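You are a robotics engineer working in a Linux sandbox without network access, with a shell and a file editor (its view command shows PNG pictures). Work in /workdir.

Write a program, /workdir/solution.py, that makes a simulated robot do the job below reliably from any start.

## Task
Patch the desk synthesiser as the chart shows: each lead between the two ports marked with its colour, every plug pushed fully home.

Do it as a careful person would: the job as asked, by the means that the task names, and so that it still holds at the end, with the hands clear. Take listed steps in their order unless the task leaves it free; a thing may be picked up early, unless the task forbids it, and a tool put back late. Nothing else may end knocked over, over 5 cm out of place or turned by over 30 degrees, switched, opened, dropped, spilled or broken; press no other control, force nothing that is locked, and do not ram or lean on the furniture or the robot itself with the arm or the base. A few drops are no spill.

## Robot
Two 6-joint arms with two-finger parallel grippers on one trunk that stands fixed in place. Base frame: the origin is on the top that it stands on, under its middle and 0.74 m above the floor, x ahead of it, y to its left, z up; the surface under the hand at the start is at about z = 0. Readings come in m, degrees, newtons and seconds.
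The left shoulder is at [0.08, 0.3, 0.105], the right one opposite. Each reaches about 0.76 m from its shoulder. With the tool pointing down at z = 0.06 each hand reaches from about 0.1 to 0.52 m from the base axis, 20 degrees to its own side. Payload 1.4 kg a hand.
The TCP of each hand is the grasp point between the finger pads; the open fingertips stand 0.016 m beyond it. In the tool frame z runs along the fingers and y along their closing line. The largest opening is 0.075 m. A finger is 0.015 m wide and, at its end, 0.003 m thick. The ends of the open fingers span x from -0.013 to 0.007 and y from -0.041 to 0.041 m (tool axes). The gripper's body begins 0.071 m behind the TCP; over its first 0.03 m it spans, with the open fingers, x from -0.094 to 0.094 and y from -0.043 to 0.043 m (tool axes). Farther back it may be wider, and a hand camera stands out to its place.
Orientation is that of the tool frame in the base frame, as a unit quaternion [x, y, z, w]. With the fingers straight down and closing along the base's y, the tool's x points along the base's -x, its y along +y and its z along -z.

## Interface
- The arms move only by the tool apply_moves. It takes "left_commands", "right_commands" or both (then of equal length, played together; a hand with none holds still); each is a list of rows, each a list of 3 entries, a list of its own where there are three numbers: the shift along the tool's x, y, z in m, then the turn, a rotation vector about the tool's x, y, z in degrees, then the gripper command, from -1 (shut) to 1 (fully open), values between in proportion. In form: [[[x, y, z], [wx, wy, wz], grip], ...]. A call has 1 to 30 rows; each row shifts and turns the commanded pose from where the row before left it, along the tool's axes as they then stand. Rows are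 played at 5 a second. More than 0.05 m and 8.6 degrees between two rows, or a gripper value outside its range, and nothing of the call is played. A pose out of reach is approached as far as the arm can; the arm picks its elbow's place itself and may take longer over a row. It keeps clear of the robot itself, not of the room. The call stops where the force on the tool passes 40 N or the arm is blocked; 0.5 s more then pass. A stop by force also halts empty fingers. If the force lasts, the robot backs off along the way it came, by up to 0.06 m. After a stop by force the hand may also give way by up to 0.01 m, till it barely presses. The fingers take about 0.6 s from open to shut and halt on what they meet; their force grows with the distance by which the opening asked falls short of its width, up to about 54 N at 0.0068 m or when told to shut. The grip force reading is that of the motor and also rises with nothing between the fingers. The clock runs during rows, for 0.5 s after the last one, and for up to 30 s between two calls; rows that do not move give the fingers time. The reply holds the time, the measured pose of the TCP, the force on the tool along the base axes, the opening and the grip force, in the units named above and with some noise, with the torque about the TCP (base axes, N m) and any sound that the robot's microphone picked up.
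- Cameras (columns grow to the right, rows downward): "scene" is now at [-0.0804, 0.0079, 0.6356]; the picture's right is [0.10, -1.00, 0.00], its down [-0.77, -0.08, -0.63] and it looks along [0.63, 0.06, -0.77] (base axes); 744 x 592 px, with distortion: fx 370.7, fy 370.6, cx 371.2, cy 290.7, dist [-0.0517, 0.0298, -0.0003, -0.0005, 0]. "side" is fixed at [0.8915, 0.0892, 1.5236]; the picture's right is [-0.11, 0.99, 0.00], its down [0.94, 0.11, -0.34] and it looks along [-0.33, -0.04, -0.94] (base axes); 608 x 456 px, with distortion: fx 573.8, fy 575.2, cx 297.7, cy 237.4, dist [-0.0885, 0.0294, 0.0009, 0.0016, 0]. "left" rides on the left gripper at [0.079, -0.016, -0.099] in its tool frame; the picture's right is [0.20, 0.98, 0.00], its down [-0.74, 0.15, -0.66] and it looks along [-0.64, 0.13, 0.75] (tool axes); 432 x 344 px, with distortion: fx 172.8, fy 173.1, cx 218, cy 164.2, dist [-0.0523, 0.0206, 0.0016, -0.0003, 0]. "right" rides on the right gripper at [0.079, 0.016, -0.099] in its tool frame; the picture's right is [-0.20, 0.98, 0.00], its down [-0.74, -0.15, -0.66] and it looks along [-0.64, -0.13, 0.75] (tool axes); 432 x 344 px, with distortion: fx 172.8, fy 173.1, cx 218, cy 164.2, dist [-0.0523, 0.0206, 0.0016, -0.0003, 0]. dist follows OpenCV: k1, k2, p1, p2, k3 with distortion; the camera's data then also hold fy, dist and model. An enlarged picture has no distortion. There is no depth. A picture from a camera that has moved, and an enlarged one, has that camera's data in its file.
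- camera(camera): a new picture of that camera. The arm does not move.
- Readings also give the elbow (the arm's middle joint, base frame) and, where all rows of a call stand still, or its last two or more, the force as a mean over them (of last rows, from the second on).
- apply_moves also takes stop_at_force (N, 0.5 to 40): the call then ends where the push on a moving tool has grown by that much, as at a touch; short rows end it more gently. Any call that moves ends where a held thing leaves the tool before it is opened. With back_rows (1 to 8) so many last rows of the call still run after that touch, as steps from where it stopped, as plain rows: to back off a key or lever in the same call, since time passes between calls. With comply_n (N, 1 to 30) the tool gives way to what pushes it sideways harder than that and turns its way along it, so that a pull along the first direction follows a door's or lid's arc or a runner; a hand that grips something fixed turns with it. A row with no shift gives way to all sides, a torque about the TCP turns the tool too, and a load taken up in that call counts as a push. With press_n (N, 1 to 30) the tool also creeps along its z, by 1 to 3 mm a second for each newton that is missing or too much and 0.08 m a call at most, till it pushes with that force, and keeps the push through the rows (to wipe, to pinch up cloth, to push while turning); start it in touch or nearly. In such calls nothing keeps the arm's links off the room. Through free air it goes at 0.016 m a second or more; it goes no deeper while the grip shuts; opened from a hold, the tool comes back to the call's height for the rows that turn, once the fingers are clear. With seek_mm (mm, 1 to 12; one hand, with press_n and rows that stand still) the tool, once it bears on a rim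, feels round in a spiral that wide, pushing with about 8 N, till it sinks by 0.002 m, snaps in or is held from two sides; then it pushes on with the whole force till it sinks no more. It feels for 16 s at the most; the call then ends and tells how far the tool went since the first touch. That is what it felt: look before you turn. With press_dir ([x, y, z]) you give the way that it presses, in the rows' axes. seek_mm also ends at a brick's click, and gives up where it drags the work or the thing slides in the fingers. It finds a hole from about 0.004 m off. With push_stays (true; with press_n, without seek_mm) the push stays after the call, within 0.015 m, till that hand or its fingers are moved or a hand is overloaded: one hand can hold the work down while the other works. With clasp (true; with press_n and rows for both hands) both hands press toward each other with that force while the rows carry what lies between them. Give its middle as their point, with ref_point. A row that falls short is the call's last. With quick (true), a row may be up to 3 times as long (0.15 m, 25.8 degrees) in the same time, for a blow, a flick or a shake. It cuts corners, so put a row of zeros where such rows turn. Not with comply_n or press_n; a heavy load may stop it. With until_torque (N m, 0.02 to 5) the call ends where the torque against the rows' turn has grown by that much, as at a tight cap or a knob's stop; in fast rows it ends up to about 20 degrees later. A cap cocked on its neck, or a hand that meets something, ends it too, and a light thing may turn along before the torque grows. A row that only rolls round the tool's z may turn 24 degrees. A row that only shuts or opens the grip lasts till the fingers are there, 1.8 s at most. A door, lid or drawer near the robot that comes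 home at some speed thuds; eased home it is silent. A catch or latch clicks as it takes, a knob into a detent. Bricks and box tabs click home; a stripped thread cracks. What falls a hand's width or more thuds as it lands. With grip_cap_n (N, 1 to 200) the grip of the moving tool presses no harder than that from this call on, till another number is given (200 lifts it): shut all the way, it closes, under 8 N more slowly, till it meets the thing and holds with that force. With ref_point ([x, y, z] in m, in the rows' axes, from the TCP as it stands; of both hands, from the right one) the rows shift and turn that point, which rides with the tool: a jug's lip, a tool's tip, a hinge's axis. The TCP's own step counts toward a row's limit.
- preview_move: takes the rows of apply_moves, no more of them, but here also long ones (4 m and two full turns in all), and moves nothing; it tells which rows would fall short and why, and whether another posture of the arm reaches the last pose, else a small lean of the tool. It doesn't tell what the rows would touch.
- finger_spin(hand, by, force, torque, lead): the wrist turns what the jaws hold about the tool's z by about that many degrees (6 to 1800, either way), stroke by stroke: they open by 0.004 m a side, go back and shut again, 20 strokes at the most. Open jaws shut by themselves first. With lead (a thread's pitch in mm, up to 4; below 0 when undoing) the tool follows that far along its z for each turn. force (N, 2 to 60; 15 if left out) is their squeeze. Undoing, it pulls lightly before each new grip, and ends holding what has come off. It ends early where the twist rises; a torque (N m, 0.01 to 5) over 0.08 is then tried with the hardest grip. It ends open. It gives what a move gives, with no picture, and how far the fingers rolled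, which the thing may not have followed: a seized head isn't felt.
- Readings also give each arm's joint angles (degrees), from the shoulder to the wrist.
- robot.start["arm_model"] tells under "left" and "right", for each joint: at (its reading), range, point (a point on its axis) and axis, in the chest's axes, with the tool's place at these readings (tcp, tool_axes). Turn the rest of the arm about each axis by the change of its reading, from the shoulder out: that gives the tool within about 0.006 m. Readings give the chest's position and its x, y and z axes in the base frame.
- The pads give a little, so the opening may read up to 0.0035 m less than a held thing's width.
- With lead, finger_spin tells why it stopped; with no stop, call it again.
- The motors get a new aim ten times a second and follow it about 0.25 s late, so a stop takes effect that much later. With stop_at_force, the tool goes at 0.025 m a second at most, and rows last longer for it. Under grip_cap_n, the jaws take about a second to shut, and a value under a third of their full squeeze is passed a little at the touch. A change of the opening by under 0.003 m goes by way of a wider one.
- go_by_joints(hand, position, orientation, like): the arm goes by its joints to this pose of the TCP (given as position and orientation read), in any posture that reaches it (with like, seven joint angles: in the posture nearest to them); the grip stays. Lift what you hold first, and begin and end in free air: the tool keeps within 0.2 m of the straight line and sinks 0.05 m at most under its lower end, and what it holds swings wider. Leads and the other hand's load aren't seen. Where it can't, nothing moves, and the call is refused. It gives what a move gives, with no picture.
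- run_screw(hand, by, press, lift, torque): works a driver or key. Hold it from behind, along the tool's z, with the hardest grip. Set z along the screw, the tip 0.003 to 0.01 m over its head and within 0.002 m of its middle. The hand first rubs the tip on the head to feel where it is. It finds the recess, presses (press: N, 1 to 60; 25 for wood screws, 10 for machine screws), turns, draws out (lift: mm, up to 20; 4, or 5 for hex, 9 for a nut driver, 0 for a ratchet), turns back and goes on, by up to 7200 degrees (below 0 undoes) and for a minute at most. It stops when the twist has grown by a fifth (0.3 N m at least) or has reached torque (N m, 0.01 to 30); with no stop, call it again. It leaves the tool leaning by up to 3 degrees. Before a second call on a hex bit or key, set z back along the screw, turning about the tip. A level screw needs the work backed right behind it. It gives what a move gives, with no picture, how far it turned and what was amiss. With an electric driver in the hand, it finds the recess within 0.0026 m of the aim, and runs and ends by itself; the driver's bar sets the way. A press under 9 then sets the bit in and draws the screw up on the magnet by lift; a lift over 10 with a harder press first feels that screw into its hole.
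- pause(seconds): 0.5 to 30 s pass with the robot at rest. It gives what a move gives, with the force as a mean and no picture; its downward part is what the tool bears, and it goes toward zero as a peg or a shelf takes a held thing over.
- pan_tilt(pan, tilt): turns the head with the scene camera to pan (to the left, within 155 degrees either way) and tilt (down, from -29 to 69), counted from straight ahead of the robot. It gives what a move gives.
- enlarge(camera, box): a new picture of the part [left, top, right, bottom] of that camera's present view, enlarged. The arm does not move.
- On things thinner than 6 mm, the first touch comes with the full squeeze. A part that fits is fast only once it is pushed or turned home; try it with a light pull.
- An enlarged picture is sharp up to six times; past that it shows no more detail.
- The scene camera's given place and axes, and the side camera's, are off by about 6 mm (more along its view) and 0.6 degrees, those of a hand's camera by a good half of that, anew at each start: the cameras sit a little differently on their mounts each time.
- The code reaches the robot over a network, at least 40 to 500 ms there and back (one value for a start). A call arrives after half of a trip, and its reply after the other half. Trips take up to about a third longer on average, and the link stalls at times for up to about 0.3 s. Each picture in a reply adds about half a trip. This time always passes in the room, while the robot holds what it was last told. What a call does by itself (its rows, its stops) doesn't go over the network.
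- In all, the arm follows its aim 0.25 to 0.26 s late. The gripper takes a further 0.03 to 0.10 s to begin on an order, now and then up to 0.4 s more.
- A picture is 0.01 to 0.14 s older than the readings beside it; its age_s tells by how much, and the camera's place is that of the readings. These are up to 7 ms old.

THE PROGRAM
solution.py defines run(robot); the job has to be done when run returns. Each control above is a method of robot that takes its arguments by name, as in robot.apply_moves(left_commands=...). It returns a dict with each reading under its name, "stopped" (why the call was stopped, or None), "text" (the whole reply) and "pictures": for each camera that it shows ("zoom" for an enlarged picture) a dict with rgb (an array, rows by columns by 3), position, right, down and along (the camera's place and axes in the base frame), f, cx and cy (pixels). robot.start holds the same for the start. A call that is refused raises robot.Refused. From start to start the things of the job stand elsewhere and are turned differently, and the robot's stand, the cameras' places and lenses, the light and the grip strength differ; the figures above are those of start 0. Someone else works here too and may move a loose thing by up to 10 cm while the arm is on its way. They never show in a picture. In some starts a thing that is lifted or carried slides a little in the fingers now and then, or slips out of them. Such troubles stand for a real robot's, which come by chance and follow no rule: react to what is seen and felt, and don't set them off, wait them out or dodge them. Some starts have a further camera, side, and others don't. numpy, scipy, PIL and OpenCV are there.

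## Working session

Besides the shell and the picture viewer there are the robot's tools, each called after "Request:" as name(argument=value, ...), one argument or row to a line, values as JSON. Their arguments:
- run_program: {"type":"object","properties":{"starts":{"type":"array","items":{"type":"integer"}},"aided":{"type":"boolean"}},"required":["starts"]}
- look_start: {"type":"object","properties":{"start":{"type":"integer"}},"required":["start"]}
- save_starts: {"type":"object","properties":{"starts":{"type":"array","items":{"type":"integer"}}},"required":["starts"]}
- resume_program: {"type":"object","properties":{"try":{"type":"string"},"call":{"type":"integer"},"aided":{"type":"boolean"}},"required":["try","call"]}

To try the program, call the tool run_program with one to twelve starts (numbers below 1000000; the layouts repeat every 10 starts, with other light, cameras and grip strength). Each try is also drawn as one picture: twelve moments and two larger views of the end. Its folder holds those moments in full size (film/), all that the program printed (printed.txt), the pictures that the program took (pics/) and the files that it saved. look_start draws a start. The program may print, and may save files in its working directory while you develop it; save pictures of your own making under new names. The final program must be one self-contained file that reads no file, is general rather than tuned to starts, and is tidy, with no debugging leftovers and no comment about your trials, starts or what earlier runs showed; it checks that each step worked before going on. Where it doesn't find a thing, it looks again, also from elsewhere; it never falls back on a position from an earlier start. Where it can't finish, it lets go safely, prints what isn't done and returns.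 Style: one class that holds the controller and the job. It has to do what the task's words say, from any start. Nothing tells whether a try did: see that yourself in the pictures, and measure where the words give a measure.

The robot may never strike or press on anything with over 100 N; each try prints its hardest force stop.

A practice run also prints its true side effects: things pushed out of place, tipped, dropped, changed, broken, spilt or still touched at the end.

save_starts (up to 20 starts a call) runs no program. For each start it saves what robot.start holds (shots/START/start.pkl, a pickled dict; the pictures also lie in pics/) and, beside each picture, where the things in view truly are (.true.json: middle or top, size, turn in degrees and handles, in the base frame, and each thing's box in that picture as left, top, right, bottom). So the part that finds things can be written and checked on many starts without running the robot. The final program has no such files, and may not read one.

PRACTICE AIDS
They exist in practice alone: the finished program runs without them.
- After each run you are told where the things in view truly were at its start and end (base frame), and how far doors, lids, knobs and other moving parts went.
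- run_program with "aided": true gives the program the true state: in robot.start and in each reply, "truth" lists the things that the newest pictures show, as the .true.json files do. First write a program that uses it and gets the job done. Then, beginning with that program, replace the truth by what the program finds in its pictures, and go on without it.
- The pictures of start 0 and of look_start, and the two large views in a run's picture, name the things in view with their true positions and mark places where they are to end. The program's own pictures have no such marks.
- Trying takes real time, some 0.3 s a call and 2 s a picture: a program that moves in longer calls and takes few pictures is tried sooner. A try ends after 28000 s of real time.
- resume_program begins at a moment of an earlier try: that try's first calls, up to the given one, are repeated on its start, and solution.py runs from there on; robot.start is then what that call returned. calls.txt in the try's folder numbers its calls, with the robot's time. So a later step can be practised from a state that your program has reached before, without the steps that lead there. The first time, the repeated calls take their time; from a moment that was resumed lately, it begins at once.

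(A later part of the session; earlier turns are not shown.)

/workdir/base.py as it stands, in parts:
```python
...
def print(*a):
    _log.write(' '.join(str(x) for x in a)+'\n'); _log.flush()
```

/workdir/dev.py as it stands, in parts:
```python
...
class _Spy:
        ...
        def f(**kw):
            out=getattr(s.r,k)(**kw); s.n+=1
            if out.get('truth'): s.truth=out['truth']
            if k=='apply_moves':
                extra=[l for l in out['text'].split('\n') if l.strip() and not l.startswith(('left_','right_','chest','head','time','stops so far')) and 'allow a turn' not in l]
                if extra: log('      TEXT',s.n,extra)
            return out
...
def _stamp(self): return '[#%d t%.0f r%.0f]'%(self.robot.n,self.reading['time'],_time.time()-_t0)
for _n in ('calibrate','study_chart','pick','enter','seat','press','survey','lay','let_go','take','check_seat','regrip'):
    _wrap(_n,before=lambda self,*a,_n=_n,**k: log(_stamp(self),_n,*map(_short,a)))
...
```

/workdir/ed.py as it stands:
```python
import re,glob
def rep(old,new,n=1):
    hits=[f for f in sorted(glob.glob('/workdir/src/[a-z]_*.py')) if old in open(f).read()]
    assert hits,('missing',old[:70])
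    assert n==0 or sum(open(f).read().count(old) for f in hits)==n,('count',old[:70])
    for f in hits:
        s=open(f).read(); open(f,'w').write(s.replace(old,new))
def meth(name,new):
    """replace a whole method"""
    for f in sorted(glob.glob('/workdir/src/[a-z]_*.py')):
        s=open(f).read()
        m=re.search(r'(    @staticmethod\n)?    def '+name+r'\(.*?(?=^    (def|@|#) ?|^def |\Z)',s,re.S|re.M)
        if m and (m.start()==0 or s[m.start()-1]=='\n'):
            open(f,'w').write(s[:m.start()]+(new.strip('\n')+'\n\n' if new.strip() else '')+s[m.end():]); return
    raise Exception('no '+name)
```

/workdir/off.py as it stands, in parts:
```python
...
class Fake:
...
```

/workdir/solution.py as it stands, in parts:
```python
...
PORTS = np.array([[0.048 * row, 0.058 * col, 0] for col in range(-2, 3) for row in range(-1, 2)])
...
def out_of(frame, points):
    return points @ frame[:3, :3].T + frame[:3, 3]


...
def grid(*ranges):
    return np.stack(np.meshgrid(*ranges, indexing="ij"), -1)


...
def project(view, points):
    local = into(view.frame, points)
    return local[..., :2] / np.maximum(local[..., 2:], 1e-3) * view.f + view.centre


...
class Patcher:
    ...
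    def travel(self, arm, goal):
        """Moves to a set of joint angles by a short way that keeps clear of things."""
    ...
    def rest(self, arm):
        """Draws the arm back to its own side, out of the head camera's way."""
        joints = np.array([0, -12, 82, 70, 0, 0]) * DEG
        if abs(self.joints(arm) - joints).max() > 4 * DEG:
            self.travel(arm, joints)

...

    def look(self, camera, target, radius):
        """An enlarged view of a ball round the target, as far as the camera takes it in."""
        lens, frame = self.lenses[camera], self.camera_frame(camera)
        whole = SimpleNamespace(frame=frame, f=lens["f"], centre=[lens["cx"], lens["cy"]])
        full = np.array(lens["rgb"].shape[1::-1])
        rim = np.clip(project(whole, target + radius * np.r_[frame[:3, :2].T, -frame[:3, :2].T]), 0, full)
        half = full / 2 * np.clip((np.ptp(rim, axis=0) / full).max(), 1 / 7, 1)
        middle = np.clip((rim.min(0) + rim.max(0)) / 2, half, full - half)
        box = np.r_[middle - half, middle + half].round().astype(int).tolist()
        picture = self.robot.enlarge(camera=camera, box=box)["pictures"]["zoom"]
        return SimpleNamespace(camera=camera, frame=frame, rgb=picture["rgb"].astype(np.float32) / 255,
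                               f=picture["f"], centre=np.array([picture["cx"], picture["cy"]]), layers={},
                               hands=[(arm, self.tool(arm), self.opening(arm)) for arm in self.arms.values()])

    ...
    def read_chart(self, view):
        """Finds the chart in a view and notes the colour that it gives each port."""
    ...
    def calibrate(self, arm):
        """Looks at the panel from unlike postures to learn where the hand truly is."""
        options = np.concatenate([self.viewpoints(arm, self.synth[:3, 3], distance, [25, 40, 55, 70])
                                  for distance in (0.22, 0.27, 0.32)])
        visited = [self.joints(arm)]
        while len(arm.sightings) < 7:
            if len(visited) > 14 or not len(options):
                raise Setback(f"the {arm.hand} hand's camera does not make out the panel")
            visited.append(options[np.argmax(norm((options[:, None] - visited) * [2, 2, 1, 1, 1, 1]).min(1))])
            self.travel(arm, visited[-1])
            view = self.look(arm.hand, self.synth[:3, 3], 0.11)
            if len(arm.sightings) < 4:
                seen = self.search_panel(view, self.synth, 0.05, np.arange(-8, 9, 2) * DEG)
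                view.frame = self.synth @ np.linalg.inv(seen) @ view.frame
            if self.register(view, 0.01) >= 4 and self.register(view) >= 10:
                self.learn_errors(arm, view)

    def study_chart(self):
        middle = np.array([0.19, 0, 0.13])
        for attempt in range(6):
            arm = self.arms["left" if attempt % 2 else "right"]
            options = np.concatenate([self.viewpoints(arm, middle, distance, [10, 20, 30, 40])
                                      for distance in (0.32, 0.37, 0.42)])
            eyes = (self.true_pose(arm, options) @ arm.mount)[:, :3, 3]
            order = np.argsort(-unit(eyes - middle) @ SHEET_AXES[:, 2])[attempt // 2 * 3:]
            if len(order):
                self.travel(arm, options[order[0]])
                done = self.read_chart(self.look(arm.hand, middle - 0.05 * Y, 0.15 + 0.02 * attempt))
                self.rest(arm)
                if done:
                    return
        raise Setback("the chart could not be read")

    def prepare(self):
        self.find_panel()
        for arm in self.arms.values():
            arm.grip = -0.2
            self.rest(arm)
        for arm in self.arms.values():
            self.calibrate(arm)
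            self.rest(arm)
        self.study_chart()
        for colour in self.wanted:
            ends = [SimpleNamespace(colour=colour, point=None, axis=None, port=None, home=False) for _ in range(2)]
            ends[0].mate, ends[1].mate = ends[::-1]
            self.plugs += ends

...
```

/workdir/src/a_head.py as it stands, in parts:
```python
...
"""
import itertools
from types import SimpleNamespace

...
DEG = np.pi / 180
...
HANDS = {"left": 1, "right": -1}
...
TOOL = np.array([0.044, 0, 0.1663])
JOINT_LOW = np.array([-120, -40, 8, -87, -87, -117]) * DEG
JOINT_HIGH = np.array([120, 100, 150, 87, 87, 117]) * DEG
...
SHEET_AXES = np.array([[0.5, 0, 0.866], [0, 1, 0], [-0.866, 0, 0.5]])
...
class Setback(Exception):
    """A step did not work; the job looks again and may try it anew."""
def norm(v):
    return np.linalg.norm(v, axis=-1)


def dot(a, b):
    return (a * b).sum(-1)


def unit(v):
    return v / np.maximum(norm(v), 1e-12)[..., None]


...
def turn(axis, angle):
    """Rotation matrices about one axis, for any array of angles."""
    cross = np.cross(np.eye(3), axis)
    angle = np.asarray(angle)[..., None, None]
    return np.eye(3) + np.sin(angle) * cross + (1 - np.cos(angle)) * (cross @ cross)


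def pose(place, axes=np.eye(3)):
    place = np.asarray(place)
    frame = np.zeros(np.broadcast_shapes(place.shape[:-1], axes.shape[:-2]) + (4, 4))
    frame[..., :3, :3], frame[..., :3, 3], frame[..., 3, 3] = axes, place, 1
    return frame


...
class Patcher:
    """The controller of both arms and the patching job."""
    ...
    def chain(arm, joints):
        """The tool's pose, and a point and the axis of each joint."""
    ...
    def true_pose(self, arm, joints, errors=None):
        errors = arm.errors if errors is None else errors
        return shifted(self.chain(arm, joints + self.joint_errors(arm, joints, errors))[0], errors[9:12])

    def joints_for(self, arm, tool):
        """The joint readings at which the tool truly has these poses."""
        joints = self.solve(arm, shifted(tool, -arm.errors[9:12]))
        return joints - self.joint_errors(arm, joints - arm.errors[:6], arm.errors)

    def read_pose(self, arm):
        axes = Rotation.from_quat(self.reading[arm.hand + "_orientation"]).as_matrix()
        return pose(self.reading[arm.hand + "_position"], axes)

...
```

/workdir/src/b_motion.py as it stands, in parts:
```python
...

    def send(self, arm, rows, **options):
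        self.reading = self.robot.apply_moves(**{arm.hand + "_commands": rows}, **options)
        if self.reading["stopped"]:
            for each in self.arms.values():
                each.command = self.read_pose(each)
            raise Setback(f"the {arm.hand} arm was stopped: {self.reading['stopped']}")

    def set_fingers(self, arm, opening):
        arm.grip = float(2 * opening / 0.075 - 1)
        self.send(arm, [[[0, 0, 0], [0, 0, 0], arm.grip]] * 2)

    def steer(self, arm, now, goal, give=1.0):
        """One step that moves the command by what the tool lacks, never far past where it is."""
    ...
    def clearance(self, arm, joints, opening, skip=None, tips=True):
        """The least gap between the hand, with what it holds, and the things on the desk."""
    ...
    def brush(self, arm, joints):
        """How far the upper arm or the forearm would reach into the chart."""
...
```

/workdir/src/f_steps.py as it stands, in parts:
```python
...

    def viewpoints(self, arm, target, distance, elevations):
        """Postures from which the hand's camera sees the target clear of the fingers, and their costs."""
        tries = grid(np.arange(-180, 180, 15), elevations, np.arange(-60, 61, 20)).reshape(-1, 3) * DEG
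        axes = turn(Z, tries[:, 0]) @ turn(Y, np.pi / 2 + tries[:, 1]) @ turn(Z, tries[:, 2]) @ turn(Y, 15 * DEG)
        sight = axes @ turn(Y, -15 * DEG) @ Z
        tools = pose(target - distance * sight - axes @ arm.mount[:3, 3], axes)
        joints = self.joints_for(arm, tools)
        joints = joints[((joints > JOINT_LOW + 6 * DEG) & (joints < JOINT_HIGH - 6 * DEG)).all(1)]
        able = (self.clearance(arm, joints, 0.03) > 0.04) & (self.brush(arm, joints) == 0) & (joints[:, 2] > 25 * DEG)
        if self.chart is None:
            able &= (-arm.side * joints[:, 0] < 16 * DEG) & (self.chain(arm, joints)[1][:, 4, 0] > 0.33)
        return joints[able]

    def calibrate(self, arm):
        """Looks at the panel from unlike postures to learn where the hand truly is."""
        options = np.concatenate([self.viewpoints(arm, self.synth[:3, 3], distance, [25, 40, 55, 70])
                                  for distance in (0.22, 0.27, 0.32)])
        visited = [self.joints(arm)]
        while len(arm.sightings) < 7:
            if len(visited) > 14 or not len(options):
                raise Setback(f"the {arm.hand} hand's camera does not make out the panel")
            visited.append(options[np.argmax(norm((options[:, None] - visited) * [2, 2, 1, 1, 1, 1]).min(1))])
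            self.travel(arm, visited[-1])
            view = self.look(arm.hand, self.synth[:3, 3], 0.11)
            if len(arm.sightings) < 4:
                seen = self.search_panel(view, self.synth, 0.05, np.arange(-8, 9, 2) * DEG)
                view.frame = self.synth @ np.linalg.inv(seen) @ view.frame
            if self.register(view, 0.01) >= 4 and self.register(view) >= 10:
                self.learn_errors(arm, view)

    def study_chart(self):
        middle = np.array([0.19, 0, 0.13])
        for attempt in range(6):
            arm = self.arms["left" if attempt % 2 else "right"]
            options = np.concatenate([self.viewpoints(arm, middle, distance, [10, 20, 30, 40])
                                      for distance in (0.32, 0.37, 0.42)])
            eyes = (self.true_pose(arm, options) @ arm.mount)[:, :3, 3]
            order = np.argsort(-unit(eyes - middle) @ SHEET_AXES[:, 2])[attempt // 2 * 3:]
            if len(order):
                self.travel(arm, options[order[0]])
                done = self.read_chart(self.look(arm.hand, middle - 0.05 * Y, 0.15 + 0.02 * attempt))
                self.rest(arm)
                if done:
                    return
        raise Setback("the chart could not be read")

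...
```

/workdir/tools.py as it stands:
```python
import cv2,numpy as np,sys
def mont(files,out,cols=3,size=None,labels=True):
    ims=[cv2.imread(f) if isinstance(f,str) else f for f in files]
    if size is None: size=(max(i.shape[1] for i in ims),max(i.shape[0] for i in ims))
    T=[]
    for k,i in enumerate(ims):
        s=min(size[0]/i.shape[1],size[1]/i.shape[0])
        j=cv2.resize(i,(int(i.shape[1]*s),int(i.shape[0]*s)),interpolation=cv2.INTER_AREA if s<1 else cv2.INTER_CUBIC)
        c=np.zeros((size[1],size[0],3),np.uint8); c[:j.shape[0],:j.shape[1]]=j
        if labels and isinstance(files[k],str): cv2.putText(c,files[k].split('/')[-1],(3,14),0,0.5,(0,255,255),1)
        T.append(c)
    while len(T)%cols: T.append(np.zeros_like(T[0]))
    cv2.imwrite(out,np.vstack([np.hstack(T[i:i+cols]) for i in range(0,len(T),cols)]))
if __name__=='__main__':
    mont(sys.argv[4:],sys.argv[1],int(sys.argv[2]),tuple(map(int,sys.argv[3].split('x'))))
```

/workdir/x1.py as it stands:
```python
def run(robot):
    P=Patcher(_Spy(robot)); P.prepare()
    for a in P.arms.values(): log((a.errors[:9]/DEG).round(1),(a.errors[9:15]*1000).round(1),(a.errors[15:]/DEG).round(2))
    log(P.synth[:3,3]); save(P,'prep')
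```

View /workdir/tmp/m.png

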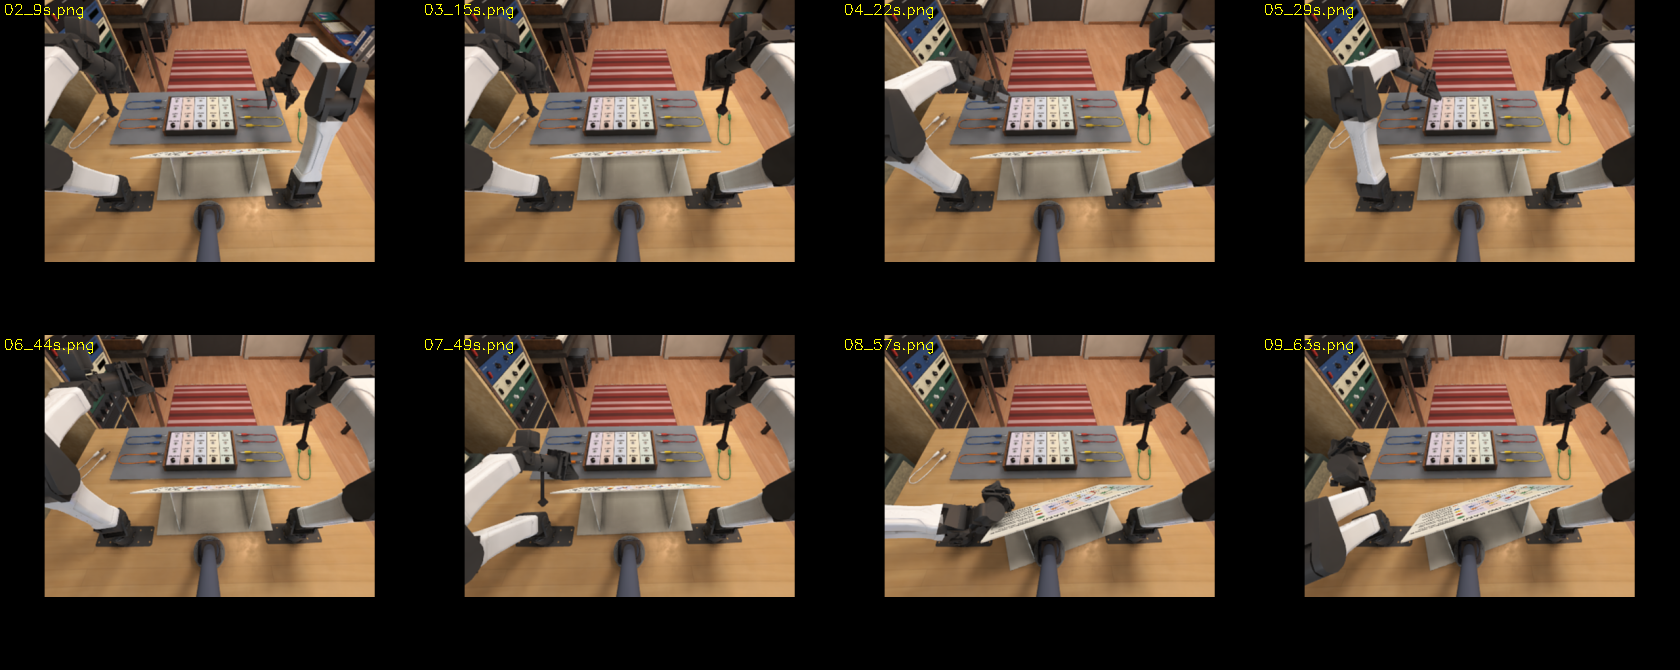

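```bash
cd /workdir && python3 - <<'E'
from ed import *
rep('[-120, -40, 8,','[-120, -22, 8,')
meth('send','''
    def send(self, arm, rows, **options):
        self.reading = self.robot.apply_moves(**{arm.hand + "_commands": rows}, **options)
        stopped = self.reading["stopped"]
        if stopped or "out of reach" in self.reading["text"]:
            arm.command = self.read_pose(arm)
            if not stopped:
                with contextlib.suppress(self.robot.Refused):
                    self.reading = self.robot.go_by_joints(hand=arm.hand, position=self.reading[arm.hand + "_position"],
                                                           orientation=self.reading[arm.hand + "_orientation"])
            raise Setback(f"the {arm.hand} arm fell short: {stopped or 'out of reach'}")
''')
rep('import itertools\n','import contextlib\nimport itertools\n')
meth('viewpoints','''
    def viewpoints(self, arm, target, near, far):
        """Safe postures whose camera sees the target clear of the fingers, and where the camera is."""
        joints = self.random.uniform([-60, -14, 25, -60, -78, -110], [60, 55, 115, 80, 78, 110], (40000, 6)) * DEG
        tools = self.chain(arm, joints + arm.errors[:6])[0]
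        eyes = (tools @ arm.mount[:, 3])[:, :3]
        able = dot(unit(target - eyes), tools[:, :3, :3] @ [-0.259, 0, 0.966]) > np.cos(8 * DEG)
        able &= (near < norm(target - eyes)) & (norm(target - eyes) < far)
        if self.chart is None:
            able &= (-arm.side * joints[:, 0] < 18 * DEG) & (np.minimum(eyes[:, 0], tools[:, 0, 3]) > 0.32)
        joints, eyes = joints[able], eyes[able]
        able = (self.clearance(arm, joints, 0.03) > 0.045) & (self.brush(arm, joints) == 0)
        return joints[able], eyes[able]
''')
rep('''        options = np.concatenate([self.viewpoints(arm, self.synth[:3, 3], distance, [25, 40, 55, 70])
                                  for distance in (0.22, 0.27, 0.32)])
''','''        options, eyes = self.viewpoints(arm, self.synth[:3, 3], 0.18, 0.34)
        options = options[unit(eyes - self.synth[:3, 3])[:, 2] > 0.4]
''')
rep('''            options = np.concatenate([self.viewpoints(arm, middle, distance, [10, 20, 30, 40])
                                      for distance in (0.32, 0.37, 0.42)])
            eyes = (self.true_pose(arm, options) @ arm.mount)[:, :3, 3]
''','''            options, eyes = self.viewpoints(arm, middle, 0.3, 0.48)
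''')
rep('middle = np.array([0.19, 0, 0.13])','middle = np.array([0.19, -0.05, 0.13])')
rep('middle - 0.05 * Y, 0.15','middle, 0.15')
E
python3 - <<'E'
from off import *
P=Patcher(Fake(2)); P.synth=P.mat=pose([0.452,0.02,0.055])
for h in HANDS:
    t=time.time(); a=P.arms[h]
    o,e=P.viewpoints(a,P.synth[:3,3],.18,.34); print(len(o),time.time()-t)
    m=np.array([0.19, -0.05, 0.13]); o,e=P.viewpoints(a,m,.3,.48); s=unit(e-m)@SHEET_AXES[:,2]; i=np.argsort(-s)[:3]; print(len(o),s[i],e[i],(o[i]/DEG).round())
E
```

```text
13 0.10187792778015137
0 [] [] []
6 0.07828378677368164
0 [] [] []
```

```bash
cd /workdir && python3 - <<'E'
from ed import *
meth('viewpoints','''
    def viewpoints(self, arm, target, distances, elevations):
        """Safe postures whose camera sees the target clear of the fingers, and where the camera is."""
        heading, roll = self.random.uniform(-np.pi, np.pi, (2, 20000))
        elevation, distance = self.random.uniform(*np.c_[elevations, distances], (20000, 2)).T
        sight = turn(Z, heading) @ turn(Y, (90 + elevation) * DEG) @ turn(Z, roll)
        eyes, axes = target - distance[:, None] * sight[..., 2], sight @ turn(Y, 15 * DEG)
        tools = pose(eyes - axes @ arm.mount[:3, 3], axes)
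        joints = self.joints_for(arm, tools)
        able = ((joints > JOINT_LOW + 5 * DEG) & (joints < JOINT_HIGH - 5 * DEG)).all(1) & (joints[:, 2] > 22 * DEG)
        if self.chart is None:
            able &= (-arm.side * joints[:, 0] < 18 * DEG) & (np.minimum(eyes[:, 0], tools[:, 0, 3]) > 0.3)
        joints, eyes = joints[able], eyes[able]
        able = (self.clearance(arm, joints, 0.03) > 0.045) & (self.brush(arm, joints) == 0)
        return joints[able], eyes[able]
''')
rep('''        options, eyes = self.viewpoints(arm, self.synth[:3, 3], 0.18, 0.34)
        options = options[unit(eyes - self.synth[:3, 3])[:, 2] > 0.4]
''','''        options, _ = self.viewpoints(arm, self.synth[:3, 3], (0.19, 0.33), (25, 75))
''')
rep('self.viewpoints(arm, middle, 0.3, 0.48)','self.viewpoints(arm, middle, (0.28, 0.5), (0, 50))')
E
python3 - <<'E'
from off import *
P=Patcher(Fake(2)); P.synth=P.mat=pose([0.452,0.02,0.055])
for h in HANDS:
    t=time.time(); a=P.arms[h]
    o,e=P.viewpoints(a,P.synth[:3,3],(0.19, 0.33), (25, 75)); print(len(o),time.time()-t)
    m=np.array([0.19, -0.05, 0.13]); o,e=P.viewpoints(a,m,(0.28, 0.5), (0, 50)); s=unit(e-m)@SHEET_AXES[:,2]; i=np.argsort(-s)[:3]; print(len(o),s[i],e[i],(o[i]/DEG).round())
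E
```

```text
293 0.08577680587768555
0 [] [] []
184 0.08223938941955566
0 [] [] []
```

```bash
cd /workdir && python3 - <<'E'
from ed import *
rep('def viewpoints(self, arm, target, distances, elevations):','def viewpoints(self, arm, target, distances, elevations, aside=10):')
rep('''        elevation, distance = self.random.uniform(*np.c_[elevations, distances], (20000, 2)).T
''','''        elevation, distance, squint = self.random.uniform(*np.c_[elevations, distances, (-aside, aside)], (20000, 3)).T
''')
rep('''        eyes, axes = target - distance[:, None] * sight[..., 2], sight @ turn(Y, 15 * DEG)
''','''        eyes = target - distance[:, None] * sight[..., 2]
        axes = sight @ turn(Y, squint * DEG) @ turn(X, -22 * DEG) @ arm.mount[:3, :3].T
''')
rep('(0.28, 0.5), (0, 50))','(0.28, 0.5), (0, 60), 33)')
E
python3 - <<'E'
from off import *
P=Patcher(Fake(2)); P.synth=P.mat=pose([0.452,0.02,0.055])
for h in HANDS:
    t=time.time(); a=P.arms[h]
    o,e=P.viewpoints(a,P.synth[:3,3],(0.19, 0.33), (25, 75)); print(len(o),time.time()-t)
    m=np.array([0.19, -0.05, 0.13]); o,e=P.viewpoints(a,m,(0.22, 0.5), (0, 60),33); s=unit(e-m)@SHEET_AXES[:,2]; i=np.argsort(-s)[:3]; print(len(o),s[i],e[i],(o[i]/DEG).round())
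E
```

```text
312 0.06820511817932129
4 [0.7552 0.6558 0.4843] [[0.375  0.1444 0.2598]
 [0.3883 0.1985 0.2198]
 [0.3384 0.2379 0.1924]] [[  -8.    6.  106.   76.  -61. -108.]
 [ -12.  -15.  102.   53.  -74.   99.]
 [ -16.    3.   80.   80.  -51.   68.]]
224 0.05948758125305176
0 [] [] []
```

```bash
cd /workdir && python3 - <<'E'
from ed import *
rep('def viewpoints(self, arm, target, distances, elevations, aside=10):\n        """Safe postures whose camera sees the target clear of the fingers, and where the camera is."""','def viewpoints(self, arm, target, distances, elevations, above=22):\n        """Safe postures whose camera sees the target so many degrees above its axis, and where it is."""')
rep("distances, (-aside, aside)]","distances, (-5, 5)]")
rep("turn(X, -22 * DEG)","turn(X, -above * DEG)")
rep('(0.28, 0.5), (0, 60), 33)','(0.28, 0.55), (0, 60), 0)')
E
python3 - <<'E'
from off import *
P=Patcher(Fake(2)); P.synth=P.mat=pose([0.452,0.02,0.055])
for h in HANDS:
  for ab in (8,0,-5):
    a=P.arms[h]
    m=np.array([0.19, -0.07, 0.13]); o,e=P.viewpoints(a,m,(0.28, 0.55), (0, 60),ab); s=unit(e-m)@SHEET_AXES[:,2]; i=np.argsort(-s)[:2]; print(h,ab,len(o),s[i],e[i].tolist().__len__(),e[i].ravel(),(o[i]/DEG).round().tolist())
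E
```

```text
left 8 0 [] 0 [] []
left 0 0 [] 0 [] []
left -5 0 [] 0 [] []
right 8 0 [] 0 [] []
right 0 0 [] 0 [] []
right -5 0 [] 0 [] []
```

```bash
cd /workdir && python3 - <<'E'
from off import *
P=Patcher(Fake(2)); P.synth=P.mat=pose([0.452,0.02,0.055]); P.chart=pose([0.265,0,0],SHEET_AXES)
m=np.array([0.19, -0.07, 0.135]); ims=[]
for h in HANDS:
    a=P.arms[h]; im=cv2.resize(P.lenses[h]['rgb'][...,::-1],None,fx=1.6,fy=1.6)
    q=np.random.uniform([-60,-20,15,-85,-85,-116],[60,70,130,85,85,116],(300000,6))*DEG
    T=P.chain(a,q)[0]; C=T@a.mount; e=C[:,:3,3]; L=np.einsum('ni,nij->nj',m-e,C[:,:3,:3]); uv=L[:,:2]/L[:,2:]
    s=unit(e-m)@SHEET_AXES[:,2]
    ok=(L[:,2]>0.1)&(abs(uv)<[1.2,1]).all(1)&(s>0.6)&(T[:,2,3]>0.09)&(e[:,2]>.1)&(T[:,0,3]>.28)
    q,uv,s,e,T=q[ok],uv[ok],s[ok],e[ok],T[ok]
    for u,qq in zip(uv[:6000],q): cv2.circle(im,tuple(((u*172.8+[216,170])*1.6).astype(int)),1,(0,255,0) if -a.side*qq[0]<18*DEG else (0,0,255),-1)
    ims.append(im)
    i=np.argsort(uv[:,1]-0.5*abs(uv[:,0]))[:6]
    for k in i: print(h,uv[k].round(2),(q[k]/DEG).round(),e[k].round(2),T[k,:3,3].round(2),s[k].round(2))
cv2.imwrite('tmp/m.png',np.hstack(ims))
E
```

```text
left [ 1.12 -0.99] [-30.  22.  53.  67. -67. -41.] [0.28 0.06 0.35] [ 0.33 -0.05  0.31] 0.69
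left [ 1.09 -0.96] [-24.  24.  76.  57. -55. -77.] [0.34 0.04 0.29] [ 0.38 -0.02  0.18] 0.87
left [ 1.2 -0.9] [-21.  18.  65.  63. -56. -71.] [0.33 0.06 0.37] [ 0.39 -0.    0.27] 0.79
left [-1.16 -0.91] [ -4.  -7. 119. -78. -85. -13.] [0.39 0.2  0.24] [0.35 0.11 0.32] 0.64
left [-1.17 -0.9 ] [-22.   8. 109. -35. -77.   6.] [0.39 0.1  0.14] [0.37 0.   0.22] 0.66
left [-1.03 -0.93] [-26.   5.  67.  70. -42.  39.] [0.33 0.17 0.25] [0.37 0.05 0.25] 0.6
right [-1.08 -0.95] [ -1. -13. 117.  59.  43.  77.] [ 0.27 -0.17  0.26] [ 0.3  -0.16  0.14] 0.73
right [ 1.1  -0.88] [ 21. -14.  68.  85.  42. -76.] [ 0.32 -0.25  0.33] [ 0.31 -0.12  0.33] 0.71
right [-1.19 -0.8 ] [ -8.  24. 101.  73.  61.  62.] [ 0.36 -0.23  0.21] [ 0.36 -0.17  0.1 ] 0.77
right [-1.19 -0.77] [  3. -14.  98.  67.  41.  72.] [ 0.26 -0.15  0.34] [ 0.33 -0.14  0.23] 0.71
right [-0.81 -0.94] [-13.  20. 106.  83.  57.  49.] [ 0.32 -0.25  0.22] [ 0.31 -0.2   0.1 ] 0.66
right [-0.95 -0.85] [  6. -10. 109.  63.  41.  72.] [ 0.26 -0.14  0.27] [ 0.31 -0.13  0.15] 0.75
```

View /workdir/tmp/m.png

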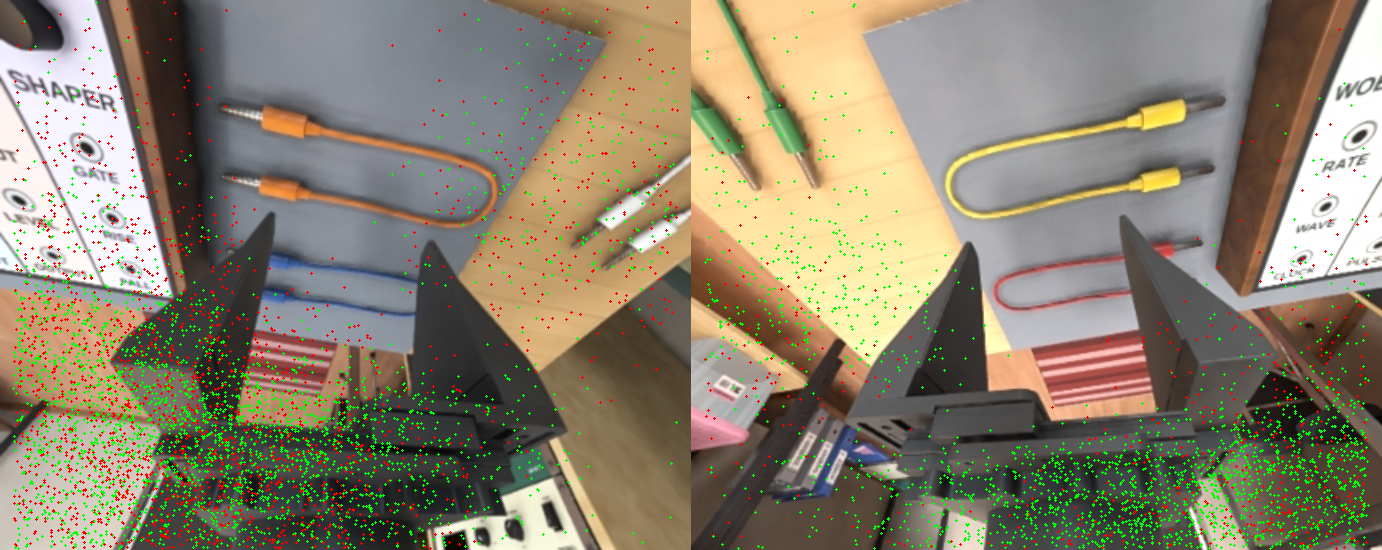

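```bash
cd /workdir && python3 - <<'E'
from ed import *
meth('viewpoints','''
    def viewpoints(self, arm, targets):
        """Safe postures that show the hand's camera most of the targets past the shut fingers.

        Returns their joints, the camera's place from the targets' middle, and the share that shows.
        """
        joints = self.random.uniform([-75, -16, 22, -60, -82, -112], [75, 60, 120, 82, 82, 112], (60000, 6)) * DEG
        tools = self.chain(arm, joints + arm.errors[:6])[0]
        cameras = tools @ arm.mount
        local = (targets - cameras[:, None, :3, 3]) @ cameras[:, :3, :3]
        across, down = np.moveaxis(local[..., :2] / np.maximum(local[..., 2:], 1e-3), -1, 0)
        fingers = (down > -0.33) & (abs(across) < 0.3 + 0.55 * down + 0.3 * (down > 0.3))
        share = ((abs(across) < 1.2) & (abs(down) < 0.93) & ~fingers).mean(1)
        able = share > 0.5
        if self.chart is None:
            able &= (-arm.side * joints[:, 0] < 20 * DEG) & (np.minimum(cameras, tools)[:, 0, 3] > 0.31)
        able[able] = (self.clearance(arm, joints[able], 0.01) > 0.045) & (self.brush(arm, joints[able]) == 0)
        if not able.any():
            raise Setback(f"the {arm.hand} hand finds no place to look from")
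        return joints[able], cameras[able, :3, 3] - targets.mean(0), share[able]
''')
rep('''        options, _ = self.viewpoints(arm, self.synth[:3, 3], (0.19, 0.33), (25, 75))
''','''        options, eyes, share = self.viewpoints(arm, out_of(self.synth, PORTS))
        options = options[(share > 0.85) & (norm(eyes) < 0.33) & (unit(eyes)[:, 2] > 0.45)]
''')
meth('study_chart','''
    def study_chart(self):
        """Reads the chart, which stands between the arms and faces away from the head."""
        around = pose([0.265, 0, 0], SHEET_AXES)
        targets = out_of(around, grid([-0.22, -0.155, -0.09], np.linspace(-0.23, 0.11, 7), [0]).reshape(-1, 3))
        for attempt in range(8):
            arm = self.arms["right" if attempt % 2 else "left"]
            with contextlib.suppress(Setback):
                options, eyes, share = self.viewpoints(arm, targets)
                self.travel(arm, options[np.argmax(3 * share + unit(eyes) @ SHEET_AXES[:, 2])])
                self.read_chart(self.look(arm.hand, targets))
            self.rest(arm)
            if self.wanted:
                return
        raise Setback("the chart could not be read")
''')
rep('''    def look(self, camera, target, radius):
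        """An enlarged view of a ball round the target, as far as the camera takes it in."""''','''    def look(self, camera, targets, margin=0.02):
        """An enlarged view of one or more places, as far as the camera takes them in."""''')
rep('''        rim = np.clip(project(whole, target + radius * np.r_[frame[:3, :2].T, -frame[:3, :2].T]), 0, full)
''','''        rim = np.reshape(targets, (-1, 1, 3)) + margin * np.r_[frame[:3, :2].T, -frame[:3, :2].T]
        rim = np.clip(project(whole, rim.reshape(-1, 3)), 0, full)
''')
rep('self.look(arm.hand, self.synth[:3, 3], 0.11)','self.look(arm.hand, out_of(self.synth, PORTS), 0.03)')
rep('''            arm.grip = -0.2
            self.rest(arm)''','''            arm.grip = -0.9
            self.rest(arm)''')
E
python3 - <<'E'
from off import *
P=Patcher(Fake(2)); P.synth=P.mat=pose([0.452,0.02,0.055])
for h in HANDS:
    t=time.time(); a=P.arms[h]
    o,e,s=P.viewpoints(a,out_of(P.synth,PORTS)); print(len(o),((s>.85)&(norm(e)<.33)&(unit(e)[:,2]>.45)).sum(),time.time()-t)
    tg=out_of(pose([0.265, 0, 0], SHEET_AXES), grid([-0.22, -0.155, -0.09], np.linspace(-0.23, 0.11, 7), [0]).reshape(-1, 3))
    o,e,s=P.viewpoints(a,tg); f=unit(e)@SHEET_AXES[:,2]; i=np.argsort(-3*s-f)[:3]; print(len(o),s[i],f[i],e[i].ravel(),(o[i]/DEG).round().tolist())
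E
cat src/[a-z]_*.py dev.py x1.py > solution.py
```

```text
792 30 0.32862234115600586
164 [0.9524 0.9524 1.    ] [0.7385 0.6721 0.5086] [0.1834 0.2259 0.2312 0.22   0.3083 0.1864 0.2494 0.3459 0.0018] [[-5.0, 2.0, 92.0, 70.0, -65.0, -102.0], [8.0, 16.0, 89.0, 81.0, -74.0, -81.0], [-5.0, 11.0, 84.0, 74.0, -53.0, 104.0]]
841 28 0.22287344932556152
56 [0.7619 0.7143 0.7143] [0.7212 0.8233 0.7496] [ 0.161  -0.2146  0.2534  0.257  -0.1883  0.1098  0.146  -0.1718  0.2309] [[-12.0, 1.0, 93.0, 73.0, 80.0, 86.0], [-8.0, 26.0, 92.0, 79.0, 71.0, 87.0], [-9.0, 1.0, 92.0, 78.0, 66.0, 75.0]]
```

Request:
run_program(
  starts=[0,1],
  aided=true,
)

```text
start 0: the program crashed; ended at 153 s after 47 calls; force stops 0; side effects: none; picture: runs/011_start0/film.png
truly, at the start (base frame, m): green synthesiser lead middle [0.339, -0.416, 0.003]; green patch plug middle [0.451, -0.425, 0.007], turned 63.0 degrees; green patch plug middle [0.435, -0.47, 0.007], turned -102.0 degrees; red synthesiser lead middle [0.518, -0.301, 0.012]; red patch plug middle [0.494, -0.192, 0.016], turned 136.0 degrees; red patch plug middle [0.542, -0.192, 0.016], turned 34.0 degrees; yellow synthesiser lead middle [0.398, -0.301, 0.012]; yellow patch plug middle [0.374, -0.192, 0.016], turned 134.0 degrees; yellow patch plug middle [0.422, -0.192, 0.016], turned 49.0 degrees; blue synthesiser lead middle [0.518, 0.341, 0.012]; blue patch plug middle [0.542, 0.232, 0.016], turned -33.0 degrees; blue patch plug middle [0.494, 0.232, 0.016], turned -132.0 degrees; white synthesiser lead middle [0.208, 0.456, 0.003]; white patch plug middle [0.283, 0.539, 0.007], turned 102.0 degrees; white patch plug middle [0.311, 0.5, 0.007], turned -30.0 degrees; orange synthesiser lead middle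 [0.398, 0.341, 0.012]
truly, at the end (base frame, m): green synthesiser lead middle [0.339, -0.416, 0.003]; green patch plug middle [0.451, -0.425, 0.007], turned 63.0 degrees; green patch plug middle [0.435, -0.47, 0.007], turned -102.0 degrees; red synthesiser lead middle [0.518, -0.301, 0.012]; red patch plug middle [0.494, -0.192, 0.016], turned 136.0 degrees; red patch plug middle [0.542, -0.192, 0.016], turned 34.0 degrees; yellow synthesiser lead middle [0.398, -0.301, 0.012]; yellow patch plug middle [0.374, -0.192, 0.016], turned 134.0 degrees; yellow patch plug middle [0.422, -0.192, 0.016], turned 49.0 degrees; blue synthesiser lead middle [0.518, 0.341, 0.012]; blue patch plug middle [0.542, 0.232, 0.016], turned -33.0 degrees; blue patch plug middle [0.494, 0.232, 0.016], turned -132.0 degrees; white synthesiser lead middle [0.208, 0.456, 0.003]; white patch plug middle [0.283, 0.539, 0.007], turned 102.0 degrees; white patch plug middle [0.311, 0.5, 0.007], turned -30.0 degrees; orange synthesiser lead middle [0.398, 0.341, 0.012]
Traceback (most recent call last):
  File "solution.py", line 1011, in run
    P=Patcher(_Spy(robot)); P.prepare()
                            ~~~~~~~~~^^
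  File "solution.py", line 874, in prepare
    self.study_chart()
    ~~~~~~~~~~~~~~~~^^
  File "solution.py", line 969, in g
    r=f(self,*a,**k)
  File "solution.py", line 861, in study_chart
    self.rest(arm)
    ~~~~~~~~~^^^^^
  File "solution.py", line 305, in rest
    self.travel(arm, joints)
    ~~~~~~~~~~~^^^^^^^^^^^^^
  File "solution.py", line 299, in travel
    self.play(arm, paths[order[0], 2::2], *((0.02, 6 * DEG) if arm.held else ()))
    ~~~~~~~~~^^^^^^^^^^^^^^^^^^^^^^^^^^^^^^^^^^^^^^^^^^^^^^^^^^^^^^^^^^^^^^^^^^^^
  File "solution.py", line 237, in play
    self.send(arm, rows[first:first + 30])
    ~~~~~~~~~^^^^^^^^^^^^^^^^^^^^^^^^^^^^^
  File "solution.py", line 248, in send
    raise Setback(f"the {arm.hand} arm fell short: {stopped or 'out of reach'}")
<run_path>.Setback: the left arm fell short: out of reach

start 1: the program ran to its end; ended at 150 s after 43 calls; force stops 0; side effects: none; picture: runs/011_start1/film.png
truly, at the start (base frame, m): green synthesiser lead middle [0.344, -0.442, 0.003]; green patch plug middle [0.454, -0.455, 0.007], turned 47.0 degrees; green patch plug middle [0.439, -0.501, 0.007], turned -85.0 degrees; red synthesiser lead middle [0.522, -0.288, 0.012]; red patch plug middle [0.498, -0.179, 0.016], turned 155.0 degrees; red patch plug middle [0.546, -0.179, 0.016], turned 25.0 degrees; yellow synthesiser lead middle [0.402, -0.288, 0.012]; yellow patch plug middle [0.378, -0.178, 0.016], turned 148.0 degrees; yellow patch plug middle [0.426, -0.178, 0.016], turned 32.0 degrees; blue synthesiser lead middle [0.523, 0.355, 0.012]; blue patch plug middle [0.547, 0.245, 0.016], turned -25.0 degrees; blue patch plug middle [0.499, 0.245, 0.016], turned -149.0 degrees; white synthesiser lead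 middle [0.342, 0.575, 0.003]; white patch plug middle [0.449, 0.543, 0.007], turned 38.0 degrees; white patch plug middle [0.426, 0.501, 0.007], turned -95.0 degrees; orange synthesiser lead middle [0.403, 0.355, 0.012]
truly, at the end (base frame, m): green synthesiser lead middle [0.344, -0.442, 0.003]; green patch plug middle [0.454, -0.455, 0.007], turned 47.0 degrees; green patch plug middle [0.439, -0.501, 0.007], turned -85.0 degrees; red synthesiser lead middle [0.522, -0.288, 0.012]; red patch plug middle [0.499, -0.179, 0.016], turned 132.0 degrees; red patch plug middle [0.547, -0.179, 0.016], turned 31.0 degrees; yellow synthesiser lead middle [0.402, -0.288, 0.012]; yellow patch plug middle [0.379, -0.178, 0.016], turned 97.0 degrees; yellow patch plug middle [0.427, -0.179, 0.016], turned 35.0 degrees; blue synthesiser lead middle [0.524, 0.354, 0.012]; blue patch plug middle [0.548, 0.245, 0.016], turned -42.0 degrees; blue patch plug middle [0.5, 0.245, 0.016], turned -111.0 degrees; white synthesiser lead middle [0.342, 0.575, 0.003]; white patch plug middle [0.449, 0.543, 0.007], turned 38.0 degrees; white patch plug middle [0.426, 0.501, 0.007], turned -95.0 degrees; orange synthesiser lead middle [0.404, 0.355, 0.012]
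```

```bash
cd /workdir && grep -v reg runs/011_start[01]/log.txt | cut -d: -f2-; python3 tools.py tmp/m.png 2 600x480 $(ls runs/011_start0/pics/*.png | tail -1) $(ls runs/011_start1/pics/*.png | tail -1)
```

```text
[#6 t16 r12] calibrate left
[#26 t87 r56] calibrate right
[#43 t144 r91] study_chart
      TEXT 44 ["left hand out of reach, approached as far as the arm can: row 15 (row 15: the arm would meet the robot's body; short by 0.008 m and 3.0 degrees)"]
      TEXT 46 ["left hand out of reach, approached as far as the arm can: row 12 (row 12: the arm would meet the robot's body; short by 0.009 m and 3.0 degrees)"]
[#6 t15 r11] calibrate left
[#24 t74 r51] calibrate right
[#40 t134 r90] study_chart
chart 42 True {'red': [5, 6], 'orange': [2, 12], 'yellow': [8, 9], 'green': [1, 3], 'blue': [10, 13], 'white': [7, 14]} (array([ 0.2587, -0.0663,  0.    ]), np.float64(1.7987347567325411))
[ 1.3  0.5 -0.9  2.2 -0.6 -3.9  0.4  1.5  0.8] [-19.8   3.6  -1.1   2.6   0.6  -7.8] [ 0.15  0.33 -0.01]
[ 1.1  0.4 -0.2  1.6  1.   0.7 -0.6  1.9  0.6] [-5.3 -2.4 -0.8 -3.7  1.   0.3] [-0.23 -0.21  0.02]
[0.4351 0.042  0.055 ]
[#43 t150 r102] SAVED prep
```

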